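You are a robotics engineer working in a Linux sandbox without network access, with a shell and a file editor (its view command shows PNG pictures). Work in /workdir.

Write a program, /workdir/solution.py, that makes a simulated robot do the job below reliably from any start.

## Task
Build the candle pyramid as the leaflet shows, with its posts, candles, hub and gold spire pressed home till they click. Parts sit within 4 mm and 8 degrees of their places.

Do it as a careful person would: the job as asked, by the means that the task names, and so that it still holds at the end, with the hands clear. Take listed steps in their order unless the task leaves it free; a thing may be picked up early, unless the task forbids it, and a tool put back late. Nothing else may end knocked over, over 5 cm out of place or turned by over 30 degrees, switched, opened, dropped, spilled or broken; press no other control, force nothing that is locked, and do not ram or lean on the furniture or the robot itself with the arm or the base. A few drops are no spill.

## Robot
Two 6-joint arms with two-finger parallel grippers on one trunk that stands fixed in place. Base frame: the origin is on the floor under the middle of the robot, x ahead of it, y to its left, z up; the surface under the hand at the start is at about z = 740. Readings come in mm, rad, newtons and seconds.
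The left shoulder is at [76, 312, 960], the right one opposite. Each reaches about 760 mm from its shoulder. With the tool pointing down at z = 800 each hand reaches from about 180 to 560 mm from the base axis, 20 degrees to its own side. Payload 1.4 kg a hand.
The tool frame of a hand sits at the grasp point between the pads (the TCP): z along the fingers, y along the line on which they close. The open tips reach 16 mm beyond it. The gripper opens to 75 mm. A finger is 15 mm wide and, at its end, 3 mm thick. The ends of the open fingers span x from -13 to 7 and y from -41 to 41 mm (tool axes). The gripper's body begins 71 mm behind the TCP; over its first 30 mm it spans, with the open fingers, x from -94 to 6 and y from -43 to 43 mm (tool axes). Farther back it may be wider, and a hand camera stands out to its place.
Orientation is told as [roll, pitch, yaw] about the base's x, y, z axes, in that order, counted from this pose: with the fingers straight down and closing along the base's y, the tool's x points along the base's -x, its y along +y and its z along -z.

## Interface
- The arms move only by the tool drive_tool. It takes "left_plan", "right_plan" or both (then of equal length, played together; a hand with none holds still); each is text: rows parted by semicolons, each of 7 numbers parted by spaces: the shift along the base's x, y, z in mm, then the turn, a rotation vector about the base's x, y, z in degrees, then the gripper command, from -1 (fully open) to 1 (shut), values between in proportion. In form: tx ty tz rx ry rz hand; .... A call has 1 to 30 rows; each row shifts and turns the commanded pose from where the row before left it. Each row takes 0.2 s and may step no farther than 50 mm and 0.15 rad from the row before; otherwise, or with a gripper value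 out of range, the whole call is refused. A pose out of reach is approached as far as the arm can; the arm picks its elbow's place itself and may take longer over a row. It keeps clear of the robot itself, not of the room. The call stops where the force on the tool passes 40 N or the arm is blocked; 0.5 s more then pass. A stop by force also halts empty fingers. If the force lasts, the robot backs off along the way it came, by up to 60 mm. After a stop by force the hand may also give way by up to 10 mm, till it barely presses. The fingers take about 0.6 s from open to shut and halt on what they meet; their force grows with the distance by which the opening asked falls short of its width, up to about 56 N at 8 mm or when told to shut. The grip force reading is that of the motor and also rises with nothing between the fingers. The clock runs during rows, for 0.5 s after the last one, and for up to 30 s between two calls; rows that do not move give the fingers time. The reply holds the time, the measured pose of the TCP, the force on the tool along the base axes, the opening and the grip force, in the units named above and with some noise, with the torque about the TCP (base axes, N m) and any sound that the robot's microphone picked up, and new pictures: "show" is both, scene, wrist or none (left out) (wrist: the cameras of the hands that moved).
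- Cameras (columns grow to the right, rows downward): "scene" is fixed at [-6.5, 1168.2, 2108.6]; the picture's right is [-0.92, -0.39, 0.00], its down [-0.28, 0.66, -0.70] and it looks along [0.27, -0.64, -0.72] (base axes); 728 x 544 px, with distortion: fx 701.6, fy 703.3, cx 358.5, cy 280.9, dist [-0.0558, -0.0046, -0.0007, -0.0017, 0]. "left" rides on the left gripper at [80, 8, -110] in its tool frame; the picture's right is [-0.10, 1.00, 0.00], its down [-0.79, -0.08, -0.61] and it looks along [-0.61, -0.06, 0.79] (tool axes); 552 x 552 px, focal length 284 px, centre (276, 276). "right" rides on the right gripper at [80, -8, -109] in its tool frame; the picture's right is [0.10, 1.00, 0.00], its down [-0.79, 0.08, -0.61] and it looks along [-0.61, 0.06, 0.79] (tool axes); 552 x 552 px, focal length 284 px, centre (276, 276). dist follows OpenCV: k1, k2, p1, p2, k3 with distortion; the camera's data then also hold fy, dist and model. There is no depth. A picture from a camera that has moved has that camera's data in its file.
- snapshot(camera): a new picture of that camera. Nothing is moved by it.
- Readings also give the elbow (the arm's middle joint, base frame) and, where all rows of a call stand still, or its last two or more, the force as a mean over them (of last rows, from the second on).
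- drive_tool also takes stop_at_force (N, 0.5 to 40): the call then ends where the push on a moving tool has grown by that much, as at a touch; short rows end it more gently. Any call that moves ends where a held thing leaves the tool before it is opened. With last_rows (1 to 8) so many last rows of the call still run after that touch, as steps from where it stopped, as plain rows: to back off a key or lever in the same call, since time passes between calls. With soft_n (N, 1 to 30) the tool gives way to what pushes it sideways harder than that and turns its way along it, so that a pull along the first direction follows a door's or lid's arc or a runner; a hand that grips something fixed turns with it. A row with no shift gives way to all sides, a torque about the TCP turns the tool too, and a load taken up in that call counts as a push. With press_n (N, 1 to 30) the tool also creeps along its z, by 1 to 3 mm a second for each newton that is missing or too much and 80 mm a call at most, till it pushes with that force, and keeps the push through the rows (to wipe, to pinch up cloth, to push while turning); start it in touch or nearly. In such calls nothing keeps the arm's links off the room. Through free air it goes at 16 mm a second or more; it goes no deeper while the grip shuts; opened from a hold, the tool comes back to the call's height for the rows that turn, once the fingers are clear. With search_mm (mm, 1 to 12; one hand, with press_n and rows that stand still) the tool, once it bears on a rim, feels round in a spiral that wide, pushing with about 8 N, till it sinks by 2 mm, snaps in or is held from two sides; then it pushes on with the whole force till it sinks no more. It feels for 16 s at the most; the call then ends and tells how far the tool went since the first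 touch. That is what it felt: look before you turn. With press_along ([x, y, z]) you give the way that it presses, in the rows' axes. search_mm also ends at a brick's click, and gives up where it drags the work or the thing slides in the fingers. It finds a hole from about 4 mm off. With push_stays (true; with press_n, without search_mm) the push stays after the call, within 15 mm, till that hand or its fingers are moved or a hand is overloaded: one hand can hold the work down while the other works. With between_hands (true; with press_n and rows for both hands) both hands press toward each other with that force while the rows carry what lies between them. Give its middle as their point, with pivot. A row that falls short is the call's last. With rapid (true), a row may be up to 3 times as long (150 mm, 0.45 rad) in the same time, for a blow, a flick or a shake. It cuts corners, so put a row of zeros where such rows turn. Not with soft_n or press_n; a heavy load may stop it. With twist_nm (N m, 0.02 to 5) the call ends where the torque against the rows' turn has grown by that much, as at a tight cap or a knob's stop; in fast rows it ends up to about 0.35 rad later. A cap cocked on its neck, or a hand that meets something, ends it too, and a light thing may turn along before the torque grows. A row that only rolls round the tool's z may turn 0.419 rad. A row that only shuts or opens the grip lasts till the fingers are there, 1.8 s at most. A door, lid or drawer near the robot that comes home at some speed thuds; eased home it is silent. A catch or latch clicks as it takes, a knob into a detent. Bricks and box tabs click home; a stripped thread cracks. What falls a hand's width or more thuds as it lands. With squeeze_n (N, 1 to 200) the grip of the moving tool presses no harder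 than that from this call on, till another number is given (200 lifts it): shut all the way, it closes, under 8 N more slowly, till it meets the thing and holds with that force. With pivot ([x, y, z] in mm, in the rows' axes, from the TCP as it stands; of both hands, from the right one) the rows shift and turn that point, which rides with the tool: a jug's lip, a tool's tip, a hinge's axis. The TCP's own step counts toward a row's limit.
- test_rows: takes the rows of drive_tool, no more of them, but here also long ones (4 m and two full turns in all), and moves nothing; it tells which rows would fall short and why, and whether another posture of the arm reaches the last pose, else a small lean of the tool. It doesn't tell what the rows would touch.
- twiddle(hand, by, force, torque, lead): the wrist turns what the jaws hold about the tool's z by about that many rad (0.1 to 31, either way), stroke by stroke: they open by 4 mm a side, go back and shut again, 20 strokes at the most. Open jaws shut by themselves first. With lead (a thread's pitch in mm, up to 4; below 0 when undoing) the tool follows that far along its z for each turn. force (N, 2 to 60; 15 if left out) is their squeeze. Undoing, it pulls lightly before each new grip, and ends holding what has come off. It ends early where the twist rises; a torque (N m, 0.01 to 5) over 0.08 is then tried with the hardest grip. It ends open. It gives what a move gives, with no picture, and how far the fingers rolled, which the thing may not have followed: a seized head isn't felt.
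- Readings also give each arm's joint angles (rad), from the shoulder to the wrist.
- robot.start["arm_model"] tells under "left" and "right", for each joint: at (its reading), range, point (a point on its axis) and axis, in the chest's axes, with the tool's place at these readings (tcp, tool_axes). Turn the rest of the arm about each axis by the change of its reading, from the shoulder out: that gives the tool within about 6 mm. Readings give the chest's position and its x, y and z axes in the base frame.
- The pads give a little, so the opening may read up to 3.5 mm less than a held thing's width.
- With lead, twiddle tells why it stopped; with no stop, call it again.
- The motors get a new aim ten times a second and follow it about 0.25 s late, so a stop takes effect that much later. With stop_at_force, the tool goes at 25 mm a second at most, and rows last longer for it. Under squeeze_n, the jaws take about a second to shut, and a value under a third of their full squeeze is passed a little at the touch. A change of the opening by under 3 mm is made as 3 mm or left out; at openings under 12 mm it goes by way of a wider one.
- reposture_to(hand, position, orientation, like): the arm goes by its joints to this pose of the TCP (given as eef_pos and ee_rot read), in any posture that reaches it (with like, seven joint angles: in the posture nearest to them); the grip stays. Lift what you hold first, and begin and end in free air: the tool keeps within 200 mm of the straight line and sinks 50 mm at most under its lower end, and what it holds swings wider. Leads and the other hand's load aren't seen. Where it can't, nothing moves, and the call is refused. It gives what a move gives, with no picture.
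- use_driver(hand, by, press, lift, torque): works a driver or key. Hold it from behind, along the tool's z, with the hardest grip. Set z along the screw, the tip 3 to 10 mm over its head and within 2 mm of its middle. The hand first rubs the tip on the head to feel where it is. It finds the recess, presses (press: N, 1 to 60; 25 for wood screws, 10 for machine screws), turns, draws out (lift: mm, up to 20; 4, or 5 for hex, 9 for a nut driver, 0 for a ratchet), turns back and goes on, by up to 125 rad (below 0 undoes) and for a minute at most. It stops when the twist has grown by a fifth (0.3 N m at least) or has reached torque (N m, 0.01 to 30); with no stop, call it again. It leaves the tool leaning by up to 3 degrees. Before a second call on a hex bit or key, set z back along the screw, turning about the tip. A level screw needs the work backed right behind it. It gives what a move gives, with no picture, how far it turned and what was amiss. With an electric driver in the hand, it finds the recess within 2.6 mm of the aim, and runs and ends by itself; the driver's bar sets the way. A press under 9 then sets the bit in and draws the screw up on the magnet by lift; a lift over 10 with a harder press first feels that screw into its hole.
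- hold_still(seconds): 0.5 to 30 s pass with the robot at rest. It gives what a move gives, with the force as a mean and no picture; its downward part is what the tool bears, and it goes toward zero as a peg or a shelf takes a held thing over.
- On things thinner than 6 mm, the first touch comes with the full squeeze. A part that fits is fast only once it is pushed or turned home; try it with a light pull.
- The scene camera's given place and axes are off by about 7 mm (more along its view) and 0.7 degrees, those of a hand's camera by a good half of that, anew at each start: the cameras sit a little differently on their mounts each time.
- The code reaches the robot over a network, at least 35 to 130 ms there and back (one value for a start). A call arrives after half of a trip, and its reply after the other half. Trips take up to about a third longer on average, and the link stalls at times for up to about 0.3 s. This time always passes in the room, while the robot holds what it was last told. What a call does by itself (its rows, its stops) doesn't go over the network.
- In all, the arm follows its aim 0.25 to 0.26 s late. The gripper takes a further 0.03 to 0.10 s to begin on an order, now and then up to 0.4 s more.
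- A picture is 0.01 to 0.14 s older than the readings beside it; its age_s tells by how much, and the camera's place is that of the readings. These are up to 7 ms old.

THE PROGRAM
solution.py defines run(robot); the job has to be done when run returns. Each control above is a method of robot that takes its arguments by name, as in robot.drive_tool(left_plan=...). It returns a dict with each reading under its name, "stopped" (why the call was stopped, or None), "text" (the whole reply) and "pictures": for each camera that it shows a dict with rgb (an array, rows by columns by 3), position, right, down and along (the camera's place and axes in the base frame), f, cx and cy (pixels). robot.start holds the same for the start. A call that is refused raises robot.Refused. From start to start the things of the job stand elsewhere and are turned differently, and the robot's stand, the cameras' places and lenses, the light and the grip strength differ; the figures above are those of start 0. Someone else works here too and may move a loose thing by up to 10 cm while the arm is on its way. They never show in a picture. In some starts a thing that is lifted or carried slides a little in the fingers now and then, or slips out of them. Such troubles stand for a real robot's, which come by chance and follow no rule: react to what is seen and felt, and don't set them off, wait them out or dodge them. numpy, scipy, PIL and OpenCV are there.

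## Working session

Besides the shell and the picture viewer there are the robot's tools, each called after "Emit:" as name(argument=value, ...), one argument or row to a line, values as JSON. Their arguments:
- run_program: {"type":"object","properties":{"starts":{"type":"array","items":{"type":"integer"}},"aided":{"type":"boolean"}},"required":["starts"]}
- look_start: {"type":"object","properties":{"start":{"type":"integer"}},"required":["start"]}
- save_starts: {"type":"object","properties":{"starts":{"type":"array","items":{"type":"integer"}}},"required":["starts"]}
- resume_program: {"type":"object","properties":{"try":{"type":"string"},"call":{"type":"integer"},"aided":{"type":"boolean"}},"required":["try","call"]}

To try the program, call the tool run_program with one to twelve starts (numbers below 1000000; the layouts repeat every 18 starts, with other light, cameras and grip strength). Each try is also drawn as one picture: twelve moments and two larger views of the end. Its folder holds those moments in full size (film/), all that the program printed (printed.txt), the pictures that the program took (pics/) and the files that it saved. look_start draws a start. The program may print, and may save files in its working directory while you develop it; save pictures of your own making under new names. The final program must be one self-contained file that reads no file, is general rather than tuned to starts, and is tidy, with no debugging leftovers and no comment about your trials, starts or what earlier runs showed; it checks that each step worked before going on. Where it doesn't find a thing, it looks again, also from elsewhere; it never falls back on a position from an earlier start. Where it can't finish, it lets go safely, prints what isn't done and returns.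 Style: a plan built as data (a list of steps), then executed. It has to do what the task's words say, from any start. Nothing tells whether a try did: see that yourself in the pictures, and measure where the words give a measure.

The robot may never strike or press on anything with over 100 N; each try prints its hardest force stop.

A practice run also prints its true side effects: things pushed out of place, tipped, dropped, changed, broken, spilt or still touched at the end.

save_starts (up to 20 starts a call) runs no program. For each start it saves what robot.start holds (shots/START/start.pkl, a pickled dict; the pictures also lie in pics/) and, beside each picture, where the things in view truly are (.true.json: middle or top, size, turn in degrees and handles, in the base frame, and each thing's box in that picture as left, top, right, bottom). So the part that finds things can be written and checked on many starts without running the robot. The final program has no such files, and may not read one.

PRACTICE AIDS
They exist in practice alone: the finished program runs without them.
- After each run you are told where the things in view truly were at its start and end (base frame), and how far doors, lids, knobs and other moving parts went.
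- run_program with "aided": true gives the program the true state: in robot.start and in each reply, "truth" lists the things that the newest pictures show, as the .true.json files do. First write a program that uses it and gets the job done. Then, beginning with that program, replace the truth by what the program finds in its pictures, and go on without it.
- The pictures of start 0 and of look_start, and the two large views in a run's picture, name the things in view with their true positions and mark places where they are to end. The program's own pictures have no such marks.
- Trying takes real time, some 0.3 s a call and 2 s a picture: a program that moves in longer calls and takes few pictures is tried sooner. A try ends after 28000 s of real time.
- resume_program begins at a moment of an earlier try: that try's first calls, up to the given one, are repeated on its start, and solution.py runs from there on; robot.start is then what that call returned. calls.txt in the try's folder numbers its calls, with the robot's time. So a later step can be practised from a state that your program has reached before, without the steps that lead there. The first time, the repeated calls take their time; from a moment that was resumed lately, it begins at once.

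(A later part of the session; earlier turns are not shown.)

```bash
cd /workdir; cat src/80_build.py
```

```text
# ---------------------------------------------------------------- building

PICK_MARGIN, PLACE_MARGIN, STRADDLE_MARGIN = 7.0, 3.0, 4.0      # of each open finger from the part
RELEASE = 2 * PLACE_MARGIN + 1.5            # by how much the fingers open to let go
ROOMY = 352.0                               # from this x on, the robot's own front does not hinder a grip on a vane

# Views of the table: the point looked at, the distance, the elevation and the turn from the arm's own direction.
SURVEY = [((470, -330), 400, 50, 0), ((500, -120), 430, 44, -12), ((460, -30), 370, 58, 14),
          ((470, 330), 400, 50, 0), ((350, 210), 330, 66, 8), ((500, 120), 430, 44, 12), ((460, 30), 370, 58, -14)]
SEARCH = [((x, side * y), 340, elevation, side * aside) for elevation, aside in ((62, 15), (50, -22))
          for x in (350, 470, 590) for y in (60, 240, 430) for side in (1, -1)]


def viewpoint(arm, target, distance, elevation, side=0.0):
    """The tool pose from which the camera sees a point, well below the fingertips; a flatter one if that is out of reach."""
    azimuth = bearing(target[:2] - arm.foot) + side * DEG
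    eye = target - distance * turn(UP * azimuth) @ turn((0, elevation * DEG, 0))[:, 0]
    tool = tool_at(eye, (elevation - 72) * DEG, azimuth) @ pose(-arm.camera.local[:3, 3])
    if elevation > 35 and arm.slack(arm.angles_for(tool)) < 0.02:
        return viewpoint(arm, target, distance, elevation - 4, side)
    return tool


def cheapest(plans):
    return min(plans, key=lambda plan: plan[0])


class Builder:
    def __init__(self, robot):
        self.world = World(robot.start)
        self.sight, self.moves = Sight(robot, self.world), Moves(robot, self.world)
        self.arms = list(self.world.arms.values())
        self.base, self.rotor = self.world.all(BASE)[0], self.world.all(TURNTABLE)[0]
        self.rack, self.shoved = self.world.all(VANE_RACK)[0], 0.0
        self.active = self.step = None

    # ------------------------------------------------------------ finding

    def home(self, arm):
        return tool_at((285, np.sign(arm.foot[1]) * 330, 1000), -15 * DEG)

    def nearer(self, point):
        return min(self.arms, key=lambda arm: np.linalg.norm(arm.foot - point[:2]))

    def use(self, arm):
        """Parks the other arm, if that one worked last."""
        if self.active not in (None, arm):
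            self.moves.travel(self.active, self.home(self.active))
        self.active = arm

    def missing(self):
        return [body for body in self.world.kit if body.parent is None and not body.found]

    def look_over(self, target, distance, elevation, side):
        """Looks at a point with the nearer hand, or with one that holds a part, and seeks there what is missing."""
        arm = next((arm for arm in self.arms if arm.load), self.nearer(target))
        self.use(arm)
        self.moves.travel(arm, viewpoint(arm, np.r_[target, TABLE][:3], distance, elevation, side))
        view = self.sight.look(arm)
        for body in self.missing():
            self.seek(view, body)

    def seek(self, view, body):
        """A part that has slipped or been knocked may also be caught over its seat, or lie on its side."""
        step, kind, sight = self.step, body.kind, self.sight
        rack, seat = body.stock
        if rack and sight.confirm(view, body, rack, [rack.pose() @ seat]):
            return
        if step.kind is kind and step.host:
            host = self.world.all(step.host)[0]
            spins = np.arange(-60, 60, 15) * DEG if kind is CROWN else [0]
            guesses = [step.seat] + [step.seat @ at(0, 0, rim, spin) for rim in kind.rims for spin in spins]
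            if sight.confirm(view, body, host, [host.pose() @ T for T in guesses]):
                return
        if kind.stands and sight.locate(view, body, standing(kind)):
            return
        if step.action != "survey" and (kind is TURNTABLE or not kind.period):
            sight.locate(view, body, lying(kind))

    def survey(self, step):
        """Learns how the cameras sit, and looks over the table with both hands."""
        if self.active is None:
            for arm in self.arms:
                self.sight.calibrate(arm)
                self.moves.glide(arm, [arm.angles_for(self.home(arm))])
        for view in SURVEY:
            self.look_over(*view)
        self.search()

    def search(self):
        """Looks for what is missing from more and more places, beginning where it was last."""
        for body in self.missing():
            last = body.pose()[:2, 3]
            for view in sorted(SEARCH, key=lambda view: np.linalg.norm(view[0] - last) - 6 * view[2]):
                if not body.found:
                    with suppress(Trouble):
                        self.look_over(*view)
            if not body.found:
                raise Trouble(f"the {body.kind.name} is not to be seen")

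    # ------------------------------------------------------------ choosing

    def obstacles(self, part):
        return Obstacles(placed(body for body in self.world.parts if body is not part))

    def carry_plan(self, part, start, goal, bound=np.inf):
        """The cheapest (cost, arm, grip) that takes a part from one pose to another."""
        obstacles, kind, best = self.obstacles(part), part.kind, (np.inf, None, None)
        for arm in self.arms:
            pick, place = Access(arm, kind, start, obstacles, PICK_MARGIN - 2), Access(arm, kind, goal, obstacles, PLACE_MARGIN)
            cost, grip = best_grip(pick, place, kind.period, min(bound, best[0]))
            best = cheapest([best, (cost, arm, grip)])
        return best

    def place_plan(self, arm, goal):
        """The cost of holding the part, as it lies in the fingers, at the goal, and its best turn there."""
        part, kind = arm.load, arm.load.kind
        spins = np.arange(0, 2 * np.pi - 0.01, kind.period or 5 * DEG)
        choices = np.array([[at(0, 0, 0, spin) @ inverse(part.local) for spin in spins]]), np.zeros(1)
        cost, grip = Access(arm, kind, goal, self.obstacles(part), PLACE_MARGIN, choices).best()
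        return cost, grip @ part.local

    def parts_plan(self, parts, goal, bound=np.inf):
        """The cheapest (cost, arm, grip, part) that brings one of the parts to a pose."""
        best = (np.inf, None, None, None)
        for part in parts:
            best = cheapest([best, (*self.carry_plan(part, part.pose(), goal, min(bound, best[0])), part)])
        return best

    def best_rotor_turn(self, parts, host, seat):
        """The turn of the rotor after which a seat on it is easiest to fill: in line with the arm and the axis.

        A vane's slot lies a little ahead of that line, which leaves reach for turning on to the next one.
        """
        local, axis, best = self.rotor.local, self.rotor.pose()[:2, 3], (AWKWARD + 3, 0.0)
        if parts[0].kind is VANE:
            return wrap(bearing(axis - self.nearer(self.rack.pose()[:2, 3]).foot) + 15 * DEG - heading(host.pose() @ seat))
        for angle in sorted(np.arange(-180, 180, 12) * DEG, key=abs):
            effort = (angle != 0) * 0.5 + abs(angle) / 3
            self.rotor.local = at(0, 0, 0, angle) @ local
            goal = host.pose() @ seat
            cost, arm, _, _ = self.parts_plan(parts, goal, best[0] - effort)
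            if arm:
                aslant = bearing(goal[:2, 3] - axis) - bearing(axis - arm.foot)
                best = min(best, (cost + effort + 2 * np.sin(aslant) ** 2, angle))
        self.rotor.local = local
        return best[1]

    def best_shove(self, vanes):
        """How far to push the rack away so that these vanes are easy to grip, short of touching anything else."""
        family = self.world.family(self.rack)
        others = Obstacles(placed(body for body in self.world.parts if body not in family))
        cloud = np.vstack([carry(T, solid.skin) for solid, T in placed(family)])
        wanted, way = ROOMY - min(vane.pose()[0, 3] for vane in vanes), 0
        while way < wanted and others.tree.query(cloud + self.rack.pose()[:3, 0] * (way + 3))[0].min() > 12:
            way += 3
        return way

    def stops(self, part):
        """Poses on free spots of the table in which the part can be left for a moment, the handiest first."""
        reach = np.linalg.norm(part.kind.solid.skin[:, :2], axis=1).max()
        spots = np.mgrid[290:620:40, -460:440:40, TABLE:TABLE + 1].reshape(3, -1).T
        room = self.obstacles(part).tree.query(spots + UP * 10)[0] - reach
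        costs = np.hypot(spots[:, 0] - 350, spots[:, 1] / 2) / 100 + lack(room, 70, 25)
        yaws = heading(part.pose()) + np.array([0] if part.kind.headings > 3 else [0, 40, -40]) * DEG
        return [at(*spots[index], yaw) for index in np.argsort(costs) if room[index] > 15 for yaw in yaws]

    # ------------------------------------------------------------ handling

    def shake(self, host):
        """After a touch, the host may have slid a little and the rotor may have turned."""
        self.world.loosen(host.chain()[-1], spread(0.4, 0, 0, 0.25))
        if self.rotor in host.chain():
            self.world.loosen(self.rotor, spread(0.15, 0.25, 0, 3))
            self.sight.spun = self.rotor

    def reach(self, arm, part, grip, opening):
        """Brings the open fingers down on both sides of a part."""
        moves, sight, kind = self.moves, self.sight, part.kind
        self.use(arm)
        arm.opening = min(opening, OPENING)
        planned = part.pose() @ grip
        moves.travel(arm, shifted(planned, UP * hover_height(kind, part.pose(), planned)))
        sight.look(arm, part)
        if np.linalg.norm(gap_between(planned, part.pose() @ grip) * (1, 1, 1, 60, 60, 60)) > 16:
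            raise Trouble(f"the {kind.name} has been moved")
        moves.line(arm, shifted(part.pose() @ grip, UP * 40), shifted(part.pose() @ grip, UP * 14))
        sight.look(arm, part)
        goal = part.pose() @ grip
        moves.settle(arm, shifted(goal, UP * 14), (2.8, 2.8, 8))
        moves.line(arm, goal)
        if moves.settle(arm, goal, 2.0) > 2:
            raise Trouble(f"the fingers do not get round the {kind.name}", part)

    def take(self, arm, part, grip):
        """Closes the fingers on a part."""
        self.reach(arm, part, grip, part.kind.width + 2 * PICK_MARGIN)
        self.moves.grip(arm, 0.0)
        if not -7 < arm.gap - part.kind.width < 6:
            raise Trouble(f"the fingers missed the {part.kind.name}", part)

    def hold(self, arm, part, grip):
        self.take(arm, part, grip)
        self.world.hand_over(part, arm, np.array([0.4, 1.0, 0.4, 0.015, 0.015, 0.015]))
        arm.load = part

    def pick(self, arm, part, grip):
        self.hold(arm, part, grip)
        self.moves.rise(arm, part.kind.rims[0] + 22)
        self.look_at_load(arm)

    def look_at_load(self, arm, *needed):
        if arm.gap < arm.load.kind.width - 7:
            raise Trouble(f"the {arm.load.kind.name} has slipped out")
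        self.world.loosen(arm.load, spread(0.15, 0.4))
        self.sight.look(arm, arm.load, *needed)

    def let_go(self, arm, parent):
        """The held part stays where it is, on this parent."""
        part = arm.load
        self.moves.relax(arm)
        self.world.hand_over(part, parent, spread(0.8, 1.0))
        arm.load = None
        self.moves.grip(arm, arm.gap + RELEASE)
        self.moves.rise(arm, hover_height(part.kind, part.pose(), arm.pose()))
        self.sight.look(arm, part)

    def set_down(self, arm, T):
        """Sets the held part on the table."""
        part = arm.load
        T = T @ self.place_plan(arm, T)[1]
        self.moves.travel(arm, shifted(T, UP * 24) @ inverse(part.local))
        with suppress(Trouble):
            self.look_at_load(arm)
        self.moves.swoop(arm, shifted(T, UP * 2) @ inverse(part.local), 10)
        self.moves.line(arm, shifted(arm.pose(), UP * (T[2, 3] - part.pose()[2, 3] - 2)), stride=2, free=False)
        self.let_go(arm, None)
        self.world.put(part, None, at(*part.pose()[:2, 3], TABLE, heading(part.pose())), spread(2, 0.05, 0.05, 2))

    def relay(self, parts, goal):
        """Takes one of the parts to a place on the table from which a hand can bring it to the goal."""
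        best = (2 * AWKWARD, None)
        for rank, stop in enumerate(self.stops(parts[0])):
            if best[0] < 3 + rank / 10:
                break
            onward = self.carry_plan(parts[0], stop, goal, min(AWKWARD, best[0] - 0.5))[0]
            if onward < np.inf:
                cost, *plan = self.parts_plan(parts, stop, best[0] - onward)
                best = cheapest([best, (cost + onward, *plan, stop)])
        if best[1]:
            _, arm, grip, part, stop = best
            self.pick(arm, part, grip)
            self.set_down(arm, stop)

    def shove(self, way):
        """Slides the vane rack along its own x, with both open fingers against one of its long sides."""
        moves, rack, side = self.moves, self.rack, np.sign(way)
        arm = self.nearer(rack.pose()[:2, 3])
        touch = tool_at((RACK_SIDES[0] - 21 if way > 0 else RACK_SIDES[1] + 7, 0, 21), 0)
        self.use(arm)
        arm.opening = OPENING
        moves.travel(arm, rack.pose() @ at(-7 * side, 0, 60) @ touch)
        self.sight.look(arm, rack)
        moves.line(arm, rack.pose() @ at(-7 * side, 0, 60) @ touch, rack.pose() @ at(-7 * side, 0, 0) @ touch)
        before, lead = rack.pose(), 0.0
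        for _ in range(2):
            moves.line(arm, before @ at(way + lead, 0, 0) @ touch, stride=5, free=False)
            made, _, lifted = (inverse(before) @ arm.pose() @ inverse(touch))[:3, 3]
            made -= 0.9 * lifted * (way > 0)    # the fingers' slanting edges ride up
            lead = np.clip(way - made, -30, 30)
        rack.local, self.shoved = before @ at(made, 0, 0), self.shoved + made
        self.world.loosen(rack, spread(3, 0, 0, 2))
        moves.line(arm, *(rack.pose() @ at(-9 * side, 0, height) @ touch for height in (3, 60)))
        self.sight.look(arm, rack)

    def misfit(self, part, host, seat):
        """By how much a part is aside from its seat, above it, and turned."""
        gap = gap_between(alike(part.kind, host.pose() @ seat, part.pose()), part.pose())
        return np.linalg.norm(gap[:2]), gap[2], np.linalg.norm(gap[3:])

    def turn_rotor(self, yaw, tolerance):
        """Turns the turntable, with all that it carries, to this angle on the base."""
        for _ in range(8):
            wanted = wrap(yaw - heading(self.rotor.local))
            if abs(wanted) < tolerance:
                return
            strokes = int(abs(wanted) / (95 * DEG)) + 1
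            plans = (self.stroke_plan(wanted / count) for count in (strokes, strokes + 1, 2 * strokes + 2))
            plan = next((plan for plan in plans if plan[0] < AWKWARD), None)
            if plan is None:
                raise Trouble("no hand can turn the turntable")
            self.stroke(*plan[1:])
        raise Trouble("the turntable does not turn as it should")

    def stroke_plan(self, angle):
        """The cheapest (cost, arm, grip, handle, way to hold it, angle) that turns the rotor by this angle."""
        vanes, hubs = ([body for body in self.world.all(kind) if body.seat] for kind in (VANE, HUB))
        handles = [(vane, way) for vane in vanes for way in STRADDLES] or [(body, body.kind) for body in hubs or [self.rotor]]
        local, plans = self.rotor.local, []
        for handle, way in handles:
            ends = []
            for self.rotor.local in (local @ at(0, 0, 0, angle), local):
                obstacles = self.obstacles(handle)
                ends.append([Access(arm, way, handle.pose(), obstacles, PLACE_MARGIN + 1) for arm in self.arms])
            for arm, end, start in zip(self.arms, *ends):
                cost, grip = best_grip(start, end, 2 * np.pi)
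                plans.append((cost + 1.5 * (arm is not self.active), arm, grip, handle, way, angle))
        return cheapest(plans)

    def stroke(self, arm, grip, handle, way, angle):
        """Takes the rotor round by a handle. A vane is only straddled, so that nothing tugs at the shaft."""
        moves, rotor = self.moves, self.rotor
        touch, lag = np.sign(angle) * np.array(STRADDLES.get(way, (0, 0))) * DEG
        if way in STRADDLES:
            self.reach(arm, handle, grip, way.width + 2 * STRADDLE_MARGIN)
        else:
            self.take(arm, handle, grip)
        axis, tool = pose(rotor.pose()[:3, 3]), arm.pose()
        steps = np.linspace(0, angle + lag, int(abs(angle + lag) / (6 * DEG)) + 2)[1:]
        moves.line(arm, *(axis @ at(0, 0, 0, a) @ inverse(axis) @ tool for a in (*steps, angle + lag - touch)), free=False)
        rotor.local = rotor.local @ at(0, 0, 0, gap_between(tool, arm.pose())[5] - lag + touch)
        self.shake(rotor)
        if way not in STRADDLES:
            moves.relax(arm)
            moves.grip(arm, arm.gap + RELEASE)
        moves.rise(arm, hover_height(handle.kind, handle.pose(), arm.pose()))
        self.sight.look(arm, handle)

    def spare(self, kind):
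        """The parts of a kind that are still to be fitted; one that is on the pyramid already goes first."""
        parts = [body for body in self.world.all(kind) if not body.seat]
        return [body for body in parts if self.base in body.chain()] or parts

    def fetch(self, step, host):
        """Picks up a part in such a way that it can be brought to the step's seat."""
        parts = self.spare(step.kind)
        if self.rotor in host.chain() and step.seat[:2, 3].any():
            self.aim(step)
        cost = self.parts_plan(parts, host.pose() @ step.seat)[0]
        if cost > 2.5 and parts[0].parent is self.rack and (way := self.best_shove(parts)) > 8:
            self.shove(way)
        elif cost > AWKWARD and step.kind.stands:
            self.relay(parts, host.pose() @ step.seat)
        cost, arm, grip, part = self.parts_plan(parts, host.pose() @ step.seat)
        if cost == np.inf:
            raise Trouble(f"no hand can bring the {step.kind.name} to its seat")
        self.pick(arm, part, grip)

    def put_aside(self, arm):
        """Sets the held part back in its rack, or else on a free spot of the table."""
        rack, seat = arm.load.stock
        cost, spin = self.place_plan(arm, rack.pose() @ seat) if rack else (np.inf, None)
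        if cost < AWKWARD:
            Seating(self, arm, rack, seat @ spin).insert()
            self.let_go(arm, rack)
            return
        stop = next((T for T in self.stops(arm.load) if self.place_plan(arm, T)[0] < 4), None)
        if stop is None:
            raise Trouble(f"there is no place to put the {arm.load.kind.name} down")
        self.set_down(arm, stop)

    # ------------------------------------------------------------ the steps

    def aim(self, step):
        """Turns the rotor so that the step's seat is easy to fill."""
        angle = self.best_rotor_turn(self.spare(step.kind), self.world.all(step.host)[0], step.seat)
        self.turn_rotor(heading(self.rotor.local) + angle, 11 * DEG)

    def fit(self, step):
        """Fetches a part and sets it in its seat. One that is in there already is not lifted, only pressed down."""
        world, kind = self.world, step.kind
        host, part = world.all(step.host)[0], self.spare(kind)[0]
        aside, height, _ = self.misfit(part, host, step.seat)
        if not self.active.load and aside < 3 and -4 < height < kind.rims[-1] - 3:
            cost, arm, grip = self.carry_plan(part, part.pose(), part.pose())
            if cost == np.inf:
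                raise Trouble(f"no hand can get at the {kind.name}")
            self.hold(arm, part, grip)
            seating = Seating(self, arm, host, alike(kind, step.seat, inverse(host.pose()) @ part.pose()))
        else:
            if not self.active.load:
                self.fetch(step, host)
            arm, part = self.active, self.active.load
            cost, spin = self.place_plan(arm, host.pose() @ step.seat)
            if cost == np.inf:
                self.put_aside(arm)
                raise Trouble(f"the {kind.name} lay badly in the fingers")
            seating = Seating(self, arm, host, step.seat @ spin)
            seating.insert()
        clicks = world.clicks
        seating.bottom_out()
        self.let_go(arm, host)
        aside, height, angle = self.misfit(part, host, step.seat)
        if world.clicks <= clicks if kind.click else np.hypot(aside, height) > 3.2 or angle > 7 * DEG:
            raise Trouble(f"the {kind.name} is not home", part)
        part.seat = step
        seat = host.pose() @ step.seat
        world.put(part, host, seat @ at(0, 0, 0, wrap(heading(inverse(seat) @ part.pose()), kind.period or 1e-6)), spread(0.4, 0.7, 0.4, 2))

    def replace(self, step):
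        """Draws the vane rack back to where it stood."""
        if self.shoved > 15:
            self.shove(-self.shoved)

    def align(self, step):
        self.turn_rotor(heading(step.seat), 3.5 * DEG)

    def finish(self, step):
        """Leaves the hands empty and clear of the work."""
        self.moves.retreat(self.active, 30)
        if self.active.load:
            self.put_aside(self.active)
        self.moves.travel(self.active, self.home(self.active))

    def recover(self, suspect):
        """Gets the hand clear, takes another look at the suspect, and finds what has been lost."""
        arm = self.active
        self.moves.relax(arm)
        if arm.load and arm.gap < arm.load.kind.width - 7:
            suspect, arm.load = arm.load, None
            self.world.lose(suspect)
        if not arm.load and arm.opening == 0:
            self.moves.grip(arm, max(arm.gap + 8, 30))
        self.moves.retreat(arm, 50)
        if suspect and suspect is not arm.load:
            place = suspect.pose()[:3, 3].clip((300, -480, TABLE), (620, 420, TABLE + 120))
            self.shake(suspect)
            self.look_over(place, 340, 55, 0)
            for body in suspect.chain()[::-1]:
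                share, count = merit(self.sight.quality, [body])
                if not body.seat and share < SURE and (body is suspect or count >= 40):
                    self.world.lose(body)
                    break
        self.search()
```

```bash
cd /workdir; cat src/90_plan.py src/95_run.py tmp/dev.py mk.sh tmp/lg.sh tmp/tb.sh
```

```text
# ---------------------------------------------------------------- the plan

class Step:
    """An action of the builder. To fit is to set a part of some kind in a seat on its host."""

    def __init__(self, action, kind=None, host=None, seat=np.eye(4)):
        self.action, self.kind, self.host, self.seat = action, kind, host, seat

    def __str__(self):
        return f"{self.action} the {self.kind.name}" if self.kind else self.action


HUB_SEAT = at(0, 0, SHAFT_TOP, 30 * DEG)
VANE_SEATS = [at(0, 0, HUB_TOP, k * 60 * DEG) @ at(SLOT, 0, 0) @ IN_SLOT for k in (1, 2, 3, 4, 5, 0)]
PLAN = [
    Step("survey"),
    Step("fit", TURNTABLE, BASE, at(0, 0, WASHER_TOP, -40 * DEG)),
    Step("fit", TOADSTOOL, TURNTABLE, at(*PEGS[1], DISC_TOP)),
    *(Step("fit", FIR, TURNTABLE, at(*PEGS[k], DISC_TOP)) for k in (0, 2)),
    Step("aim", VANE, TURNTABLE, HUB_SEAT @ VANE_SEATS[0]),
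    *(Step("fit", POST, BASE, at(*HOLES[k], BASE_TOP)) for k in (2, 0, 1)),
    *(Step("fit", CANDLE, BASE, at(*CUPS[k], 21.6)) for k in (2, 0, 1)),
    Step("fit", CROWN, BASE, at(0, 0, BASE_TOP + POST_TOP)),
    Step("fit", HUB, TURNTABLE, HUB_SEAT),
    *(Step("fit", VANE, HUB, seat) for seat in VANE_SEATS),
    Step("replace", VANE_RACK),
    Step("fit", SPIRE, HUB, at(0, 0, HUB_TOP)),
    Step("align", TURNTABLE),
    Step("finish"),
]


TRIES = 5


def carry_out(builder, step):
    """Does one step; after a trouble it recovers and tries again. Returns the trouble that it gave up on."""
    builder.step, trouble = step, None
    for _ in range(TRIES):
        try:
            if trouble:
                builder.recover(getattr(trouble, "suspect", None))
            getattr(builder, step.action)(step)
            return None
        except (Trouble, builder.moves.robot.Refused) as error:
            trouble = error
            print(f"{step}: {error}")
    return trouble


def run(robot):
    builder = Builder(robot)
    for index, step in enumerate(PLAN):
        if carry_out(builder, step):
            print("Not done: " + ", ".join(map(str, PLAN[index:])))
            carry_out(builder, Step("finish"))
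            return
    print("The pyramid is built.")


# ======== development harness
import pickle, time, os, glob, functools, traceback, sys
np.set_printoptions(linewidth=220, suppress=True, precision=2)
LOG = open('out.txt', 'w'); T0 = time.time(); ST = {'calls': 0, 'time': 0, 'depth': 0, 'pic': 0, 'truth': []}
def note(*a): print('%3d %4d %4d' % (ST['calls'], ST['time'], time.time() - T0), ' ' * ST['depth'], *a, file=LOG, flush=True)
def brief(x):
    if isinstance(x, Arm): return x.name
    if isinstance(x, Body): return x.kind.name if x.kind else '?'
    if isinstance(x, Kind): return x.name
    if isinstance(x, Step): return str(x)
    if isinstance(x, np.ndarray) and x.shape == (4, 4):
        z = x[:3, 2]; return '<%.1f %.1f %.1f p%d h%d>' % (*x[:3, 3], np.degrees(np.arccos(min(1, abs(z[2])))), np.degrees(np.arctan2(x[0, 1] * -1, x[1, 1])))
    if isinstance(x, (float, np.floating)): return '%.2f' % x
    if isinstance(x, (int, str, bool, np.bool_)) or x is None: return str(x)
    if isinstance(x, tuple) and len(x) < 7: return '(' + ' '.join(map(brief, x)) + ')'
    return ''
def trace(cls, name, after=None):
    f = getattr(cls, name)
    @functools.wraps(f)
    def g(self, *a, **k):
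        if after is None: note(name, *map(brief, a))
        ST['depth'] += 1
        try: r = f(self, *a, **k)
        finally: ST['depth'] -= 1
        if after: note(name, *after(self, r, *a, **k))
        return r
    setattr(cls, name, g)
class Spy:
    def __init__(s, robot): s.robot, s.start, s.Refused = robot, robot.start, robot.Refused
    def __getattr__(s, n):
        def call(**k):
            if ST['calls'] > MAX_CALLS: raise Abort
            r = getattr(s.robot, n)(**k); ST['calls'] += 1; ST['time'] = r.get('time', ST['time'])
            if 'left_eef_pos' in r: ST['last'] = (r['time'], r['left_eef_pos'], r['right_eef_pos'])
            extra = [l for l in r['text'].split('\n') if l and not l.startswith(('time', 'left_', 'right_', 'chest', 'picture')) and 'joints allow' not in l and not l.startswith('stops so far')]
            if extra and n != 'snapshot': note('!!', ' / '.join(extra)[:400])
            if 'truth' in r and r.get('pictures'): ST['truth'] = r['truth']
            return r
        return call
def tip(arm):
    b = arm.load
    return carry(b.pose(), (0, 0, b.solid.skin[:, 2].min())) if b else arm.pose()[:3, 3]
def off(self, arm):
    if not arm.load or 'seat' not in ST or ST['seat'].part is not arm.load: return ''
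    return 'OFF %s tilt %.1f' % (ST['seat'].offset(), np.degrees(np.arccos(min(1, arm.load.pose()[2, 2]))))
TRUE = {'pyramid base': (BASE, 32), 'turntable': (TURNTABLE, 81), 'little fir': (FIR, 27), 'little toadstool': (TOADSTOOL, 20.5), 'turned post': (POST, 63.5), 'red candle': (CANDLE, 35), 'fan hub': (HUB, 16)}
_look = Sight.look
def look(self, arm, *needed):
    pic = self.picture; keep = []
    self.picture = lambda a: keep.append(pic(a)) or keep[-1]
    try: return _look(self, arm, *needed)
    finally:
        del self.picture
        v = keep[0]; self.world.arrange(v); im = cv2.resize(v.rgb.astype('u1')[:, :, ::-1], None, fx=2, fy=2, interpolation=cv2.INTER_CUBIC)
        for b in self.world.parts + arm.fingers:
            for p in v.outline(b.solid, b.pose())[1]: cv2.circle(im, tuple(int(x) for x in ((p + .5) * 2 - .5) * 16), 12, (255, 0, 255), -1, cv2.LINE_AA, 4)
        cv2.imwrite('v%04d.jpg' % ST['calls'], im[::-1, ::-1][330:])
        pickle.dump((v.rgb.astype('u1'), arm.name, v.pose, arm.pose(), arm.gap, [(b.kind.name, b.pose(), self.quality.get(b), b is arm.load) for b in self.world.parts], ST['truth']), open('p%04d.pkl' % ST['calls'], 'wb'))
        q = self.quality; show = list(needed) + [b for b in q if b not in needed and b.kind and (b.kind is BASE or q[b][0] < SURE and q[b][1] > 30)]
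        note('look', arm.name, ' '.join('%s %.2f/%d' % (b.kind.name[:6], *q.get(b, (0, 0))) for b in show), off(self, arm), 'hand %s' % arm.load.local[:3, 3] if arm.load else '')
Sight.look = look
for n in ('reach', 'stroke', 'put_aside', 'aim', 'pick', 'let_go', 'turn_rotor', 'fit', 'align', 'search', 'relay', 'set_down', 'recover', 'survey', 'inspect', 'shove'):
    if hasattr(Builder, n): trace(Builder, n)
for n in ('enter', 'sink', 'bottom_out'): trace(Seating, n)
_sinit = Seating.__init__
def sinit(self, *a): _sinit(self, *a); ST['seat'] = self; note('seating')
Seating.__init__ = sinit
_tinit = Trouble.__init__
class Abort(Exception): pass
def tinit(self, *a):
    note('TROUBLE', a[0]); _tinit(self, *a); ST['troubles'] = ST.get('troubles', 0) + 1
    if ST['troubles'] > MAX_TROUBLES: raise Abort
MAX_TROUBLES = 99; MAX_CALLS = 1000
Trouble.__init__ = tinit
trace(Builder, 'misfit', lambda s, r, *a: ('%.2f aside %.2f high %.1f deg, clicks %d' % (r[0], r[1], r[2] / DEG, s.world.clicks),))
trace(Builder, 'stroke_plan', lambda s, r, *a: (brief(r),))
trace(Sight, 'best_spin', lambda s, r, *a: ('%.0f' % (r / DEG),))
trace(Moves, 'coax', lambda s, r, arm, *a: ('F', arm.force, off(s, arm)))
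trace(Sight, 'confirm', lambda s, r, v, b, h, g: (b.kind.name, brief(h), len(g), r, brief(b.pose()) if r else '', s.quality.get(b) if r else ''))
trace(Sight, 'mend', lambda s, r, v, b: (b.kind.name, s.quality.get(b), brief(b.pose())))
trace(Moves, 'travel', lambda s, r, arm, T: (arm.name, brief(T), gap_between(T, arm.pose())[:3], 'q3 %.2f' % arm.angles[2]))
trace(Moves, 'line', lambda s, r, arm, *T, **k: (brief(T[-1]), 'err', gap_between(T[-1], arm.pose())[:3], 'F', arm.force, off(s, arm)))
trace(Moves, 'push', lambda s, r, arm, f, *a: (f, 'F', arm.force, 'gap', arm.gap, off(s, arm)))
trace(Moves, 'relax', lambda s, r, arm: ('F', arm.force, off(s, arm)))
trace(Moves, 'grip', lambda s, r, arm, o: (brief(o), 'gap', arm.gap, 'F', arm.force))
class Pack(pickle.Pickler):
    def persistent_id(s, o):
        if isinstance(o, (Kind, Solid, Step)): return next(i for i, x in enumerate(shared()) if x is o)
        if isinstance(o, Spy): return 'robot'
        if isinstance(o, type) and o.__name__ in CLASSES: return o.__name__
class Unpack(pickle.Unpickler):
    def persistent_load(s, i): return s.robot if i == 'robot' else globals()[i] if isinstance(i, str) else shared()[i]
CLASSES = 'Builder World Arm Body Sight Moves'.split()
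def shared():
    kinds = [BASE, POST_RACK, VANE_RACK, TURNTABLE, FIR, TOADSTOOL, POST, CANDLE, CROWN, HUB, VANE, SPIRE]
    return kinds + [k.solid for k in kinds] + FINGERS + [PALM] + PLAN
def key(last): return '%.1f_%s' % (last[0], '_'.join('%.0f' % x for x in (*last[1], *last[2])))
def checkpoint(b, index):
    a = b.active; b.moves.send(a, [a.command])
    with open('ck_%s.pkl' % key(ST['last']), 'wb') as f: Pack(f).dump((b, index, ST['calls']))
    note('CHECKPOINT before step', index, 'call', ST['calls'], 'real %d s' % (time.time() - T0))
def begin(robot):
    robot = Spy(robot); st = robot.start
    if st.get('time', 0) > 1:
        now = np.r_[st['time'], st['left_eef_pos'], st['right_eef_pos']]
        far = lambda f: np.abs(np.float64(os.path.basename(f)[3:-4].split('_')) - now).max()
        f = min(sorted(glob.glob('/workdir/runs/*/ck_*.pkl'), reverse=True), key=far); note('resume', f, now); assert far(f) < 4, now
        u = Unpack(open(f, 'rb')); u.robot = robot; b, index, ST['calls'] = u.load(); w = b.world
        return b, index
    return Builder(robot), -1
def run(robot):
    b, first = begin(robot); first = max(first, 0)
    try:
        for i in range(first, min(len(PLAN), first + STEPS)):
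            note('=== STEP', i, PLAN[i])
            if carry_out(b, PLAN[i]): note('GAVE UP'); print('GAVE UP at', i); break
            checkpoint(b, i + 1)
    except Exception:
        note(traceback.format_exc()); print(traceback.format_exc()[-300:])
#!/bin/bash
# mk.sh N [extra] : development build that does N steps
cd /workdir; cat src/*.py tmp/dev.py > solution.py; echo "STEPS = ${1:-99}" >> solution.py; echo "$2" >> solution.py; python -m py_compile solution.py; rm -rf __pycache__
#!/bin/bash
# lg.sh run from to : the log between two call numbers
awk -v a=$2 -v b=$3 '$1+0>=a && $1+0<=b {$2="";$3=""; print}' /workdir/runs/$1/out.txt | sed -e 's/  */ /g' -e 's/\[ /[/g' -e 's/np.float64//' | cut -c1-${4:-150}
#!/bin/bash
# tb.sh runprefix : troubles and sounds other than snaps
for d in /workdir/runs/$1*; do echo "== $(basename $d) $(grep CHECKPOINT $d/out.txt | tail -1 | awk '{print "step",$7,"call",$9,"real",$11}')"
grep -h "TROUBLE\|!!" $d/out.txt | grep -v "heard: snap$" | awk '{$2="";$3="";print}' | sed -e 's/  */ /g' -e 's/TROUBLE/T/' -e 's/!! heard://' -e 's/the //g' | cut -c1-${2:-70} | uniq -f1 | tr '\n' '|'; echo; done
```

```bash
cd /workdir; ls runs | grep ^030; tmp/tb.sh 030 70
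```

```text
030_start200
030_start201
030_start202
030_start203
030_start204
030_start205
030_start206
030_start207
030_start208
030_start209
030_start210
030_start211
== 030_start200 step 24 call 668 real 4003
202  snap / stopped in row 3 (left hand): arm was blocked; commanded p|202 T left arm stopped short|224 !! stopped in row 3 (left hand): arm was blocked; commanded pose i|224 T left arm stopped short|225  snap / stopped in row 8 (left hand): arm was blocked; commanded p|225 T left arm stopped short|250  snap / stopped in row 3 (left hand): arm was blocked; commanded p|250 T left arm stopped short|390  pop / stopped in row 5 (right hand): held thing left tool; comman|390 T right arm stopped short|
== 030_start201 step 4 call 109 real 638
142 !! stopped in row 16 (right hand): held thing left tool; commanded|142 T right arm stopped short|154 T no hand can bring fir to its seat|
== 030_start202 step 24 call 795 real 4886
225  snap / stopped in row 2 (left hand): arm was blocked; commanded p|225 T left arm stopped short|238 T fingers do not get round post|396  pop|398  pop, pop|402  snap / stopped in row 3 (right hand): held thing left tool; comma|402 T right arm stopped short|405 T crown plate does not show where it should|417  pop|473 T vane is not home|630 T vane lay badly in fingers|720 T vane is not home|
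== 030_start203 step 1 call 20 real 142
30 T turntable does not show where it should|
== 030_start204 step 24 call 625 real 4012
22 T turntable does not show where it should|
== 030_start205 step 24 call 702 real 4332

== 030_start206 step 24 call 618 real 3793
372  pop, pop|373  snap, snap|
== 030_start207 step 19 call 634 real 3906
50 T toadstool has been moved|379  pop|440 T vane lay badly in fingers|508  pop|517 T right arm does not reach|638 T vane does not show where it should|
== 030_start208 step 24 call 673 real 4307
212 !! stopped in row 2 (left hand): arm was blocked; commanded pose i|212 T left arm stopped short|213  snap / stopped in row 8 (left hand): arm was blocked; commanded p|213 T left arm stopped short|326 T crown plate does not show where it should|373  pop|
== 030_start209 step 21 call 683 real 4475
219  snap / stopped in row 2 (left hand): arm was blocked; commanded p|219 T left arm stopped short|464 T vane is not home|712  snap, pop, pop|713  pop|719 T spire is not home|735 T hub does not show where it should|740  pop|740 T right arm did not get there|
== 030_start210 step 14 call 422 real 2627
200  snap / stopped in row 4 (left hand): arm was blocked; commanded p|200 T left arm stopped short|226  snap / stopped in row 2 (left hand): arm was blocked; commanded p|226 T left arm stopped short|380  pop, pop|381  snap, snap|477  pop, pop, pop|488 T hub does not show where it should|511 T vane lay badly in fingers|515 T hub does not show where it should|
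== 030_start211 step 24 call 695 real 4377
208  snap / stopped in row 3 (left hand): arm was blocked; commanded p|208 T left arm stopped short|233 !! stopped in row 4 (left hand): arm was blocked; commanded pose i|233 T left arm stopped short|234  snap / stopped in row 8 (left hand): arm was blocked; commanded p|234 T left arm stopped short|632  pop, pop|633  snap, snap|
```

```bash
cd /workdir; tmp/lg.sh 030_start202 378 425 170
```

```text
378 look right crown 0.77/165
379 line <295.8 116.3 758.2 p37 h72> err [-0.12 -0.51 0.13] F [-0.7 0. 0.9]
380 grip 0.00 gap 39.3 F [0.03 0.08 1.54]
381 line <294.8 116.1 807.3 p36 h72> err [-0. 0.13 -0.96] F [-0.1 0.1 -1.1]
382 look right crown 0.79/153 hand [25.09 0.04 3.51]
382 seating
383 travel right <514.7 -43.8 954.5 p36 h2> [0.43 -0.56 2.52] q3 1.15
384 look right crown 0.67/152 base 0.79/82 OFF [-1.08 2.06 53.9 ] tilt 0.4 hand [25.15 0.07 3.34]
384 enter 26.70 12.80 11
386 mend crown plate ((0.6447415702969395), 128) <500.3 -46.5 924.4 p11 h-117>
386 look right crown 0.64/128 base 0.78/84 OFF [2.01 -3.46 38.4 ] tilt 11.1 hand [25.5 -0.18 -0.88]
388 look right crown 0.65/122 base 0.78/68 OFF [-1.1 0.94 27.21] tilt 0.4 hand [25.55 -0.17 -0.88]
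390 look right crown 0.65/133 base 0.78/66 OFF [-1.68 0.83 29.62] tilt 0.3 hand [25.62 -0.17 -0.88]
391 line <512.8 -44.3 927.4 p48 h1> err [0.22 -0.03 0.19] F [0.5 0.4 0.3] OFF [-1.46 0.73 22.87] tilt 0.3
391 sink 12.80
392 line <513.0 -44.3 922.0 p48 h1> err [-0.01 0.27 0.1 ] F [0. -0.4 0.2] OFF [-1.41 0.93 17.52] tilt 0.4
393 line <512.9 -44.1 917.4 p48 h1> err [-0.15 0.3 -0.12] F [0.8 0.5 0.5] OFF [-1.44 1.27 12.68] tilt 0.4
393 enter 10.80 -1 6
395 look right crown 0.65/121 base 0.77/82 OFF [-0.24 0.49 12.35] tilt 0.3 hand [25.75 -0.18 -0.85]
396 !! heard: pop
396 line <514.3 -43.7 911.5 p48 h1> err [0.46 0.6 1.5 ] F [0.6 -0.1 -0.3] OFF [0.5 0.8 8.27] tilt 0.2
396 sink -1
397 line <514.8 -43.1 907.5 p48 h1> err [0.08 0.08 2.04] F [-0.7 -0.6 2.6] OFF [0.59 0.81 4.82] tilt 0.2
398 !! heard: pop, pop
398 line <514.8 -43.1 904.1 p48 h1> err [2.35 0.87 3.95] F [0.4 0.7 1.8] OFF [3.2 0.42 3.08] tilt 0.5
399 line <516.3 -42.7 903.9 p49 h1> err [2.55 1.63 4.62] F [0.5 -0.2 2. ] OFF [5.48 0.56 3.43] tilt 1.2
400 line <517.9 -41.6 904.1 p49 h1> err [2.67 0.34 5.56] F [-2.4 -1.2 4.8] OFF [7.21 -0.5 4.35] tilt 1.9
400 bottom_out
401 push 3 F [-2.9 -1.5 4.7] gap 35.4 OFF [6.72 -0.46 3.81] tilt 1.7
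401 let_go right base
402 !! heard: snap / stopped in row 3 (right hand): the held thing left the tool; the commanded pose is now the measured one
402 TROUBLE the right arm stopped short
402 relax F [0. 0.8 -0.6] OFF [9.48 -2.95 8.67] tilt 2.7
403 grip 7.50 gap 8.1 F [1.02 0.59 0.41]
404 line <523.5 -42.3 959.4 p51 h0> err [-1.38 -1.46 -1.83] F [-0.6 -0.4 -0.8]
405 mend crown plate ((0.1998214227385146), 145) <506.7 -42.4 894.1 p2 h-119>
405 TROUBLE the crown plate does not show where it should
405 look right crown 0.20/145 base 0.89/20 candle 0.43/37
405 recover crown plate
406 relax F [-0.4 0.4 0. ]
407 line <522.2 -44.7 1006.1 p50 h0> err [0.36 0.5 2.12] F [-0.1 0.1 -1. ]
408 travel right <417.2 -79.2 1051.1 p21 h29> [1.13 0.45 -1.74] q3 0.90
409 look right base 0.58/163 crown 0.17/103
409 search
410 travel right <411.0 -62.9 945.9 p10 h15> [1.15 0.18 1.11] q3 1.09
411 look right base 0.65/188
411 confirm crown plate base 17 True <495.9 -44.3 886.0 p0 h2> ((0.6418525500133033), 75)
411 fit fit the crown plate
411 misfit 2.02 aside -0.02 high 0.9 deg, clicks 4
411 reach right crown plate <16.6 0.0 17.5 p44 h0> 48.50
412 travel right <512.7 -43.6 948.3 p43 h2> [-1.13 -0.23 -1.71] q3 1.37
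413 look right crown 0.67/136 base 0.79/72
414 line <512.8 -43.6 917.2 p43 h2> err [-0.44 0.39 1.15] F [1.2 0.1 1.1]
415 look right crown 0.64/131 base 0.76/90
416 line <513.1 -43.5 902.8 p43 h2> err [1.04 0.14 1.45] F [1.5 0.7 1.2]
417 !! heard: pop
417 grip 0.00 gap 38.7 F [-0.58 -0.4 1.12]
417 seating
417 bottom_out
417 let_go right base
418 relax F [-0.5 -0.5 -0.6] OFF [-0.62 1.07 0.03] tilt 0.6
419 grip 46.20 gap 45.9 F [0.05 -0.28 -0.14]
420 line <516.7 -43.9 949.1 p43 h2> err [0.43 0.33 0.75] F [-0.1 0.3 -0.6]
421 look right crown 0.62/137 base 0.77/58
421 misfit 1.59 aside 0.04 high 0.9 deg, clicks 3
422 CHECKPOINT before step 13 call 422 real 2371 s
422 === STEP 13 fit the hub
422 fit fit the hub
422 misfit 358.24 aside -172.24 high 3.5 deg, clicks 3
422 pick right hub <-3.5 -4.2 21.7 p37 h50>
422 reach right hub <-3.5 -4.2 21.7 p37 h50> 71.00
423 travel right <497.9 -405.4 807.1 p36 h33> [2.02 -0.9 -0.84] q3 1.81
424 look right hub 0.83/152 base 0.67/52
425 line <497.5 -405.9 775.7 p36 h32> err [1.06 -1.41 -0.09] F [0. 1.5 -0.1]
```

```bash
cd /workdir; tmp/lg.sh 030_start200 372 398 170; echo; tmp/lg.sh 030_start208 360 382 170
```

```text
372 grip 0.00 gap 38.8 F [-0.35 -0.48 1.42]
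373 line <304.3 73.2 808.2 p37 h46> err [-0.03 -2.15 -1.51] F [-0.1 0.3 -0.9]
374 look right crown 0.80/158 base 0.78/54 hand [26.42 -0.17 4.56]
374 seating
375 travel right <517.4 -66.8 956.2 p36 h10> [-0.7 -2.17 5.6 ] q3 1.36
376 look right crown 0.72/164 base 0.82/75 OFF [-2.29 0.14 57.5 ] tilt 0.5 hand [26.4 -0.11 4.57]
376 enter 26.70 12.80 11
378 look right crown 0.71/164 base 0.84/87 OFF [0.46 -2.52 30.67] tilt 0.2 hand [26.3 -0.11 4.74]
380 look right crown 0.71/162 base 0.84/88 OFF [-0.05 0.02 28.58] tilt 0.5 hand [26.28 -0.11 4.79]
381 line <517.5 -67.1 928.1 p36 h10> err [1.22 0.41 1.26] F [0.8 0.4 1.2] OFF [1.4 -0.16 23.8 ] tilt 0.3
381 sink 12.80
382 line <518.8 -66.7 923.9 p36 h10> err [0.74 0.32 -1. ] F [-0.2 -0.6 -0.4] OFF [2.26 -0.2 17.26] tilt 0.3
383 line <518.7 -66.8 918.4 p37 h10> err [1.2 0.92 1.77] F [0.4 0.2 1.5] OFF [2.99 0.04 14.48] tilt 0.6
383 enter 10.80 -1 6
385 mend crown plate ((0.7364272271883352), 159) <496.3 -70.1 896.0 p4 h11>
385 look right crown 0.74/159 base 0.84/85 OFF [-2.75 1.65 10.02] tilt 4.9 hand [34.32 0.04 7.65]
387 look right crown 0.75/153 base 0.81/97 OFF [0.02 1.14 15.45] tilt 1.9 hand [34.67 -0. 8.06]
389 look right crown 0.75/152 base 0.82/91 OFF [-0.14 0.83 14.52] tilt 0.4 hand [34.85 0.01 8.3 ]
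390 !! heard: pop / stopped in row 5 (right hand): the held thing left the tool; the commanded pose is now the measured one
390 TROUBLE the right arm stopped short
390 recover None
391 !! heard: snap
391 relax F [0.9 0.4 -0.1] OFF [2. 1.36 6.66] tilt 0.9
392 grip 30 gap 30.0 F [0.96 0.36 -0.29]
393 line <525.2 -62.6 968.1 p31 h9> err [-0.13 -0.22 0.69] F [-2.5 -0.9 -1.1]
394 travel right <422.1 -99.9 1052.7 p17 h27> [0.86 -1.79 0.49] q3 0.89
395 look right base 0.56/188 post 0.18/45
395 confirm crown plate base 17 True <498.6 -70.9 884.9 p0 h10> ((0.8207294424150937), 86)
395 search
395 fit fit the crown plate
395 misfit 1.10 aside -1.08 high 0.6 deg, clicks 6
395 reach right crown plate <18.6 0.0 18.2 p37 h0> 48.50
396 travel right <517.0 -67.8 948.0 p36 h10> [-0.14 1.4 1.8 ] q3 1.36
397 look right crown 0.78/121 base 0.81/38
398 line <517.5 -67.1 916.1 p36 h10> err [0.94 3.72 6. ] F [0.4 0.1 1.4]

361 look left crown 0.64/146 base 0.78/70 OFF [0.19 3.38 31.31] tilt 0.6 hand [23.73 0.41 0.92]
363 look left crown 0.61/147 base 0.80/73 OFF [-0.56 1.56 29.67] tilt 0.2 hand [23.77 0.45 0.92]
365 look left crown 0.62/146 base 0.80/73 OFF [-1.52 0.23 28.98] tilt 0.4 hand [23.78 0.47 0.93]
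366 line <513.3 -56.3 925.8 p43 h-17> err [-1.02 0.35 -1.8 ] F [-1. -0.4 -0.2] OFF [-2.57 -0.11 20.93] tilt 0.5
366 sink 12.80
367 line <512.3 -55.9 918.5 p43 h-17> err [-0.58 0.22 -1.73] F [0.4 0. 0.5] OFF [-3.12 -0.32 13.65] tilt 0.4
367 enter 10.80 -1 6
369 look left crown 0.60/134 base 0.77/85 OFF [-0.46 -0.34 14.48] tilt 0.2 hand [23.83 0.5 0.96]
370 line <513.9 -57.4 910.0 p44 h-17> err [0.13 -0.32 3.41] F [-1.4 0.1 2.3] OFF [-0.09 -0.48 10.14] tilt 0.1
372 look left crown 0.60/136 base 0.79/81 OFF [0.28 1.05 14.8 ] tilt 0.5 hand [23.84 0.5 0.94]
373 !! heard: pop
373 line <515.2 -57.0 910.0 p44 h-17> err [-0.16 -0.83 2.75] F [0.3 0.6 0.4] OFF [0.69 0.32 9.53] tilt 0.4
374 !! heard: snap
375 look left crown 0.61/129 base 0.78/83 OFF [-1.18 0.53 12.6 ] tilt 1.6 hand [23.85 0.49 0.79]
376 line <513.8 -56.4 909.9 p44 h-17> err [-0.55 -0.18 0.05] F [0.3 0.1 -0.4] OFF [-1.49 0.05 6.85] tilt 1.5
376 sink -1
377 line <513.3 -56.5 904.4 p44 h-17> err [-0.03 -0.3 1.11] F [0.8 0.7 -0.6] OFF [-1.29 -0.22 2.43] tilt 1.4
378 line <513.1 -56.7 902.1 p44 h-17> err [0.97 -0.38 2.33] F [-0.2 -1. 1. ] OFF [-0.39 0.09 1.23] tilt 1.1
378 bottom_out
378 let_go left base
379 relax F [-1.3 0.5 -1.5] OFF [-0.38 0.79 1.45] tilt 1.2
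380 grip 46.90 gap 46.4 F [0.72 -0.79 -0.09]
381 line <514.9 -56.3 949.6 p44 h-17> err [-0.21 -0.28 0.22] F [-0.4 0.1 -2.6]
382 look left crown 0.60/140 base 0.83/45
382 misfit 1.00 aside -0.03 high 0.2 deg, clicks 6
```

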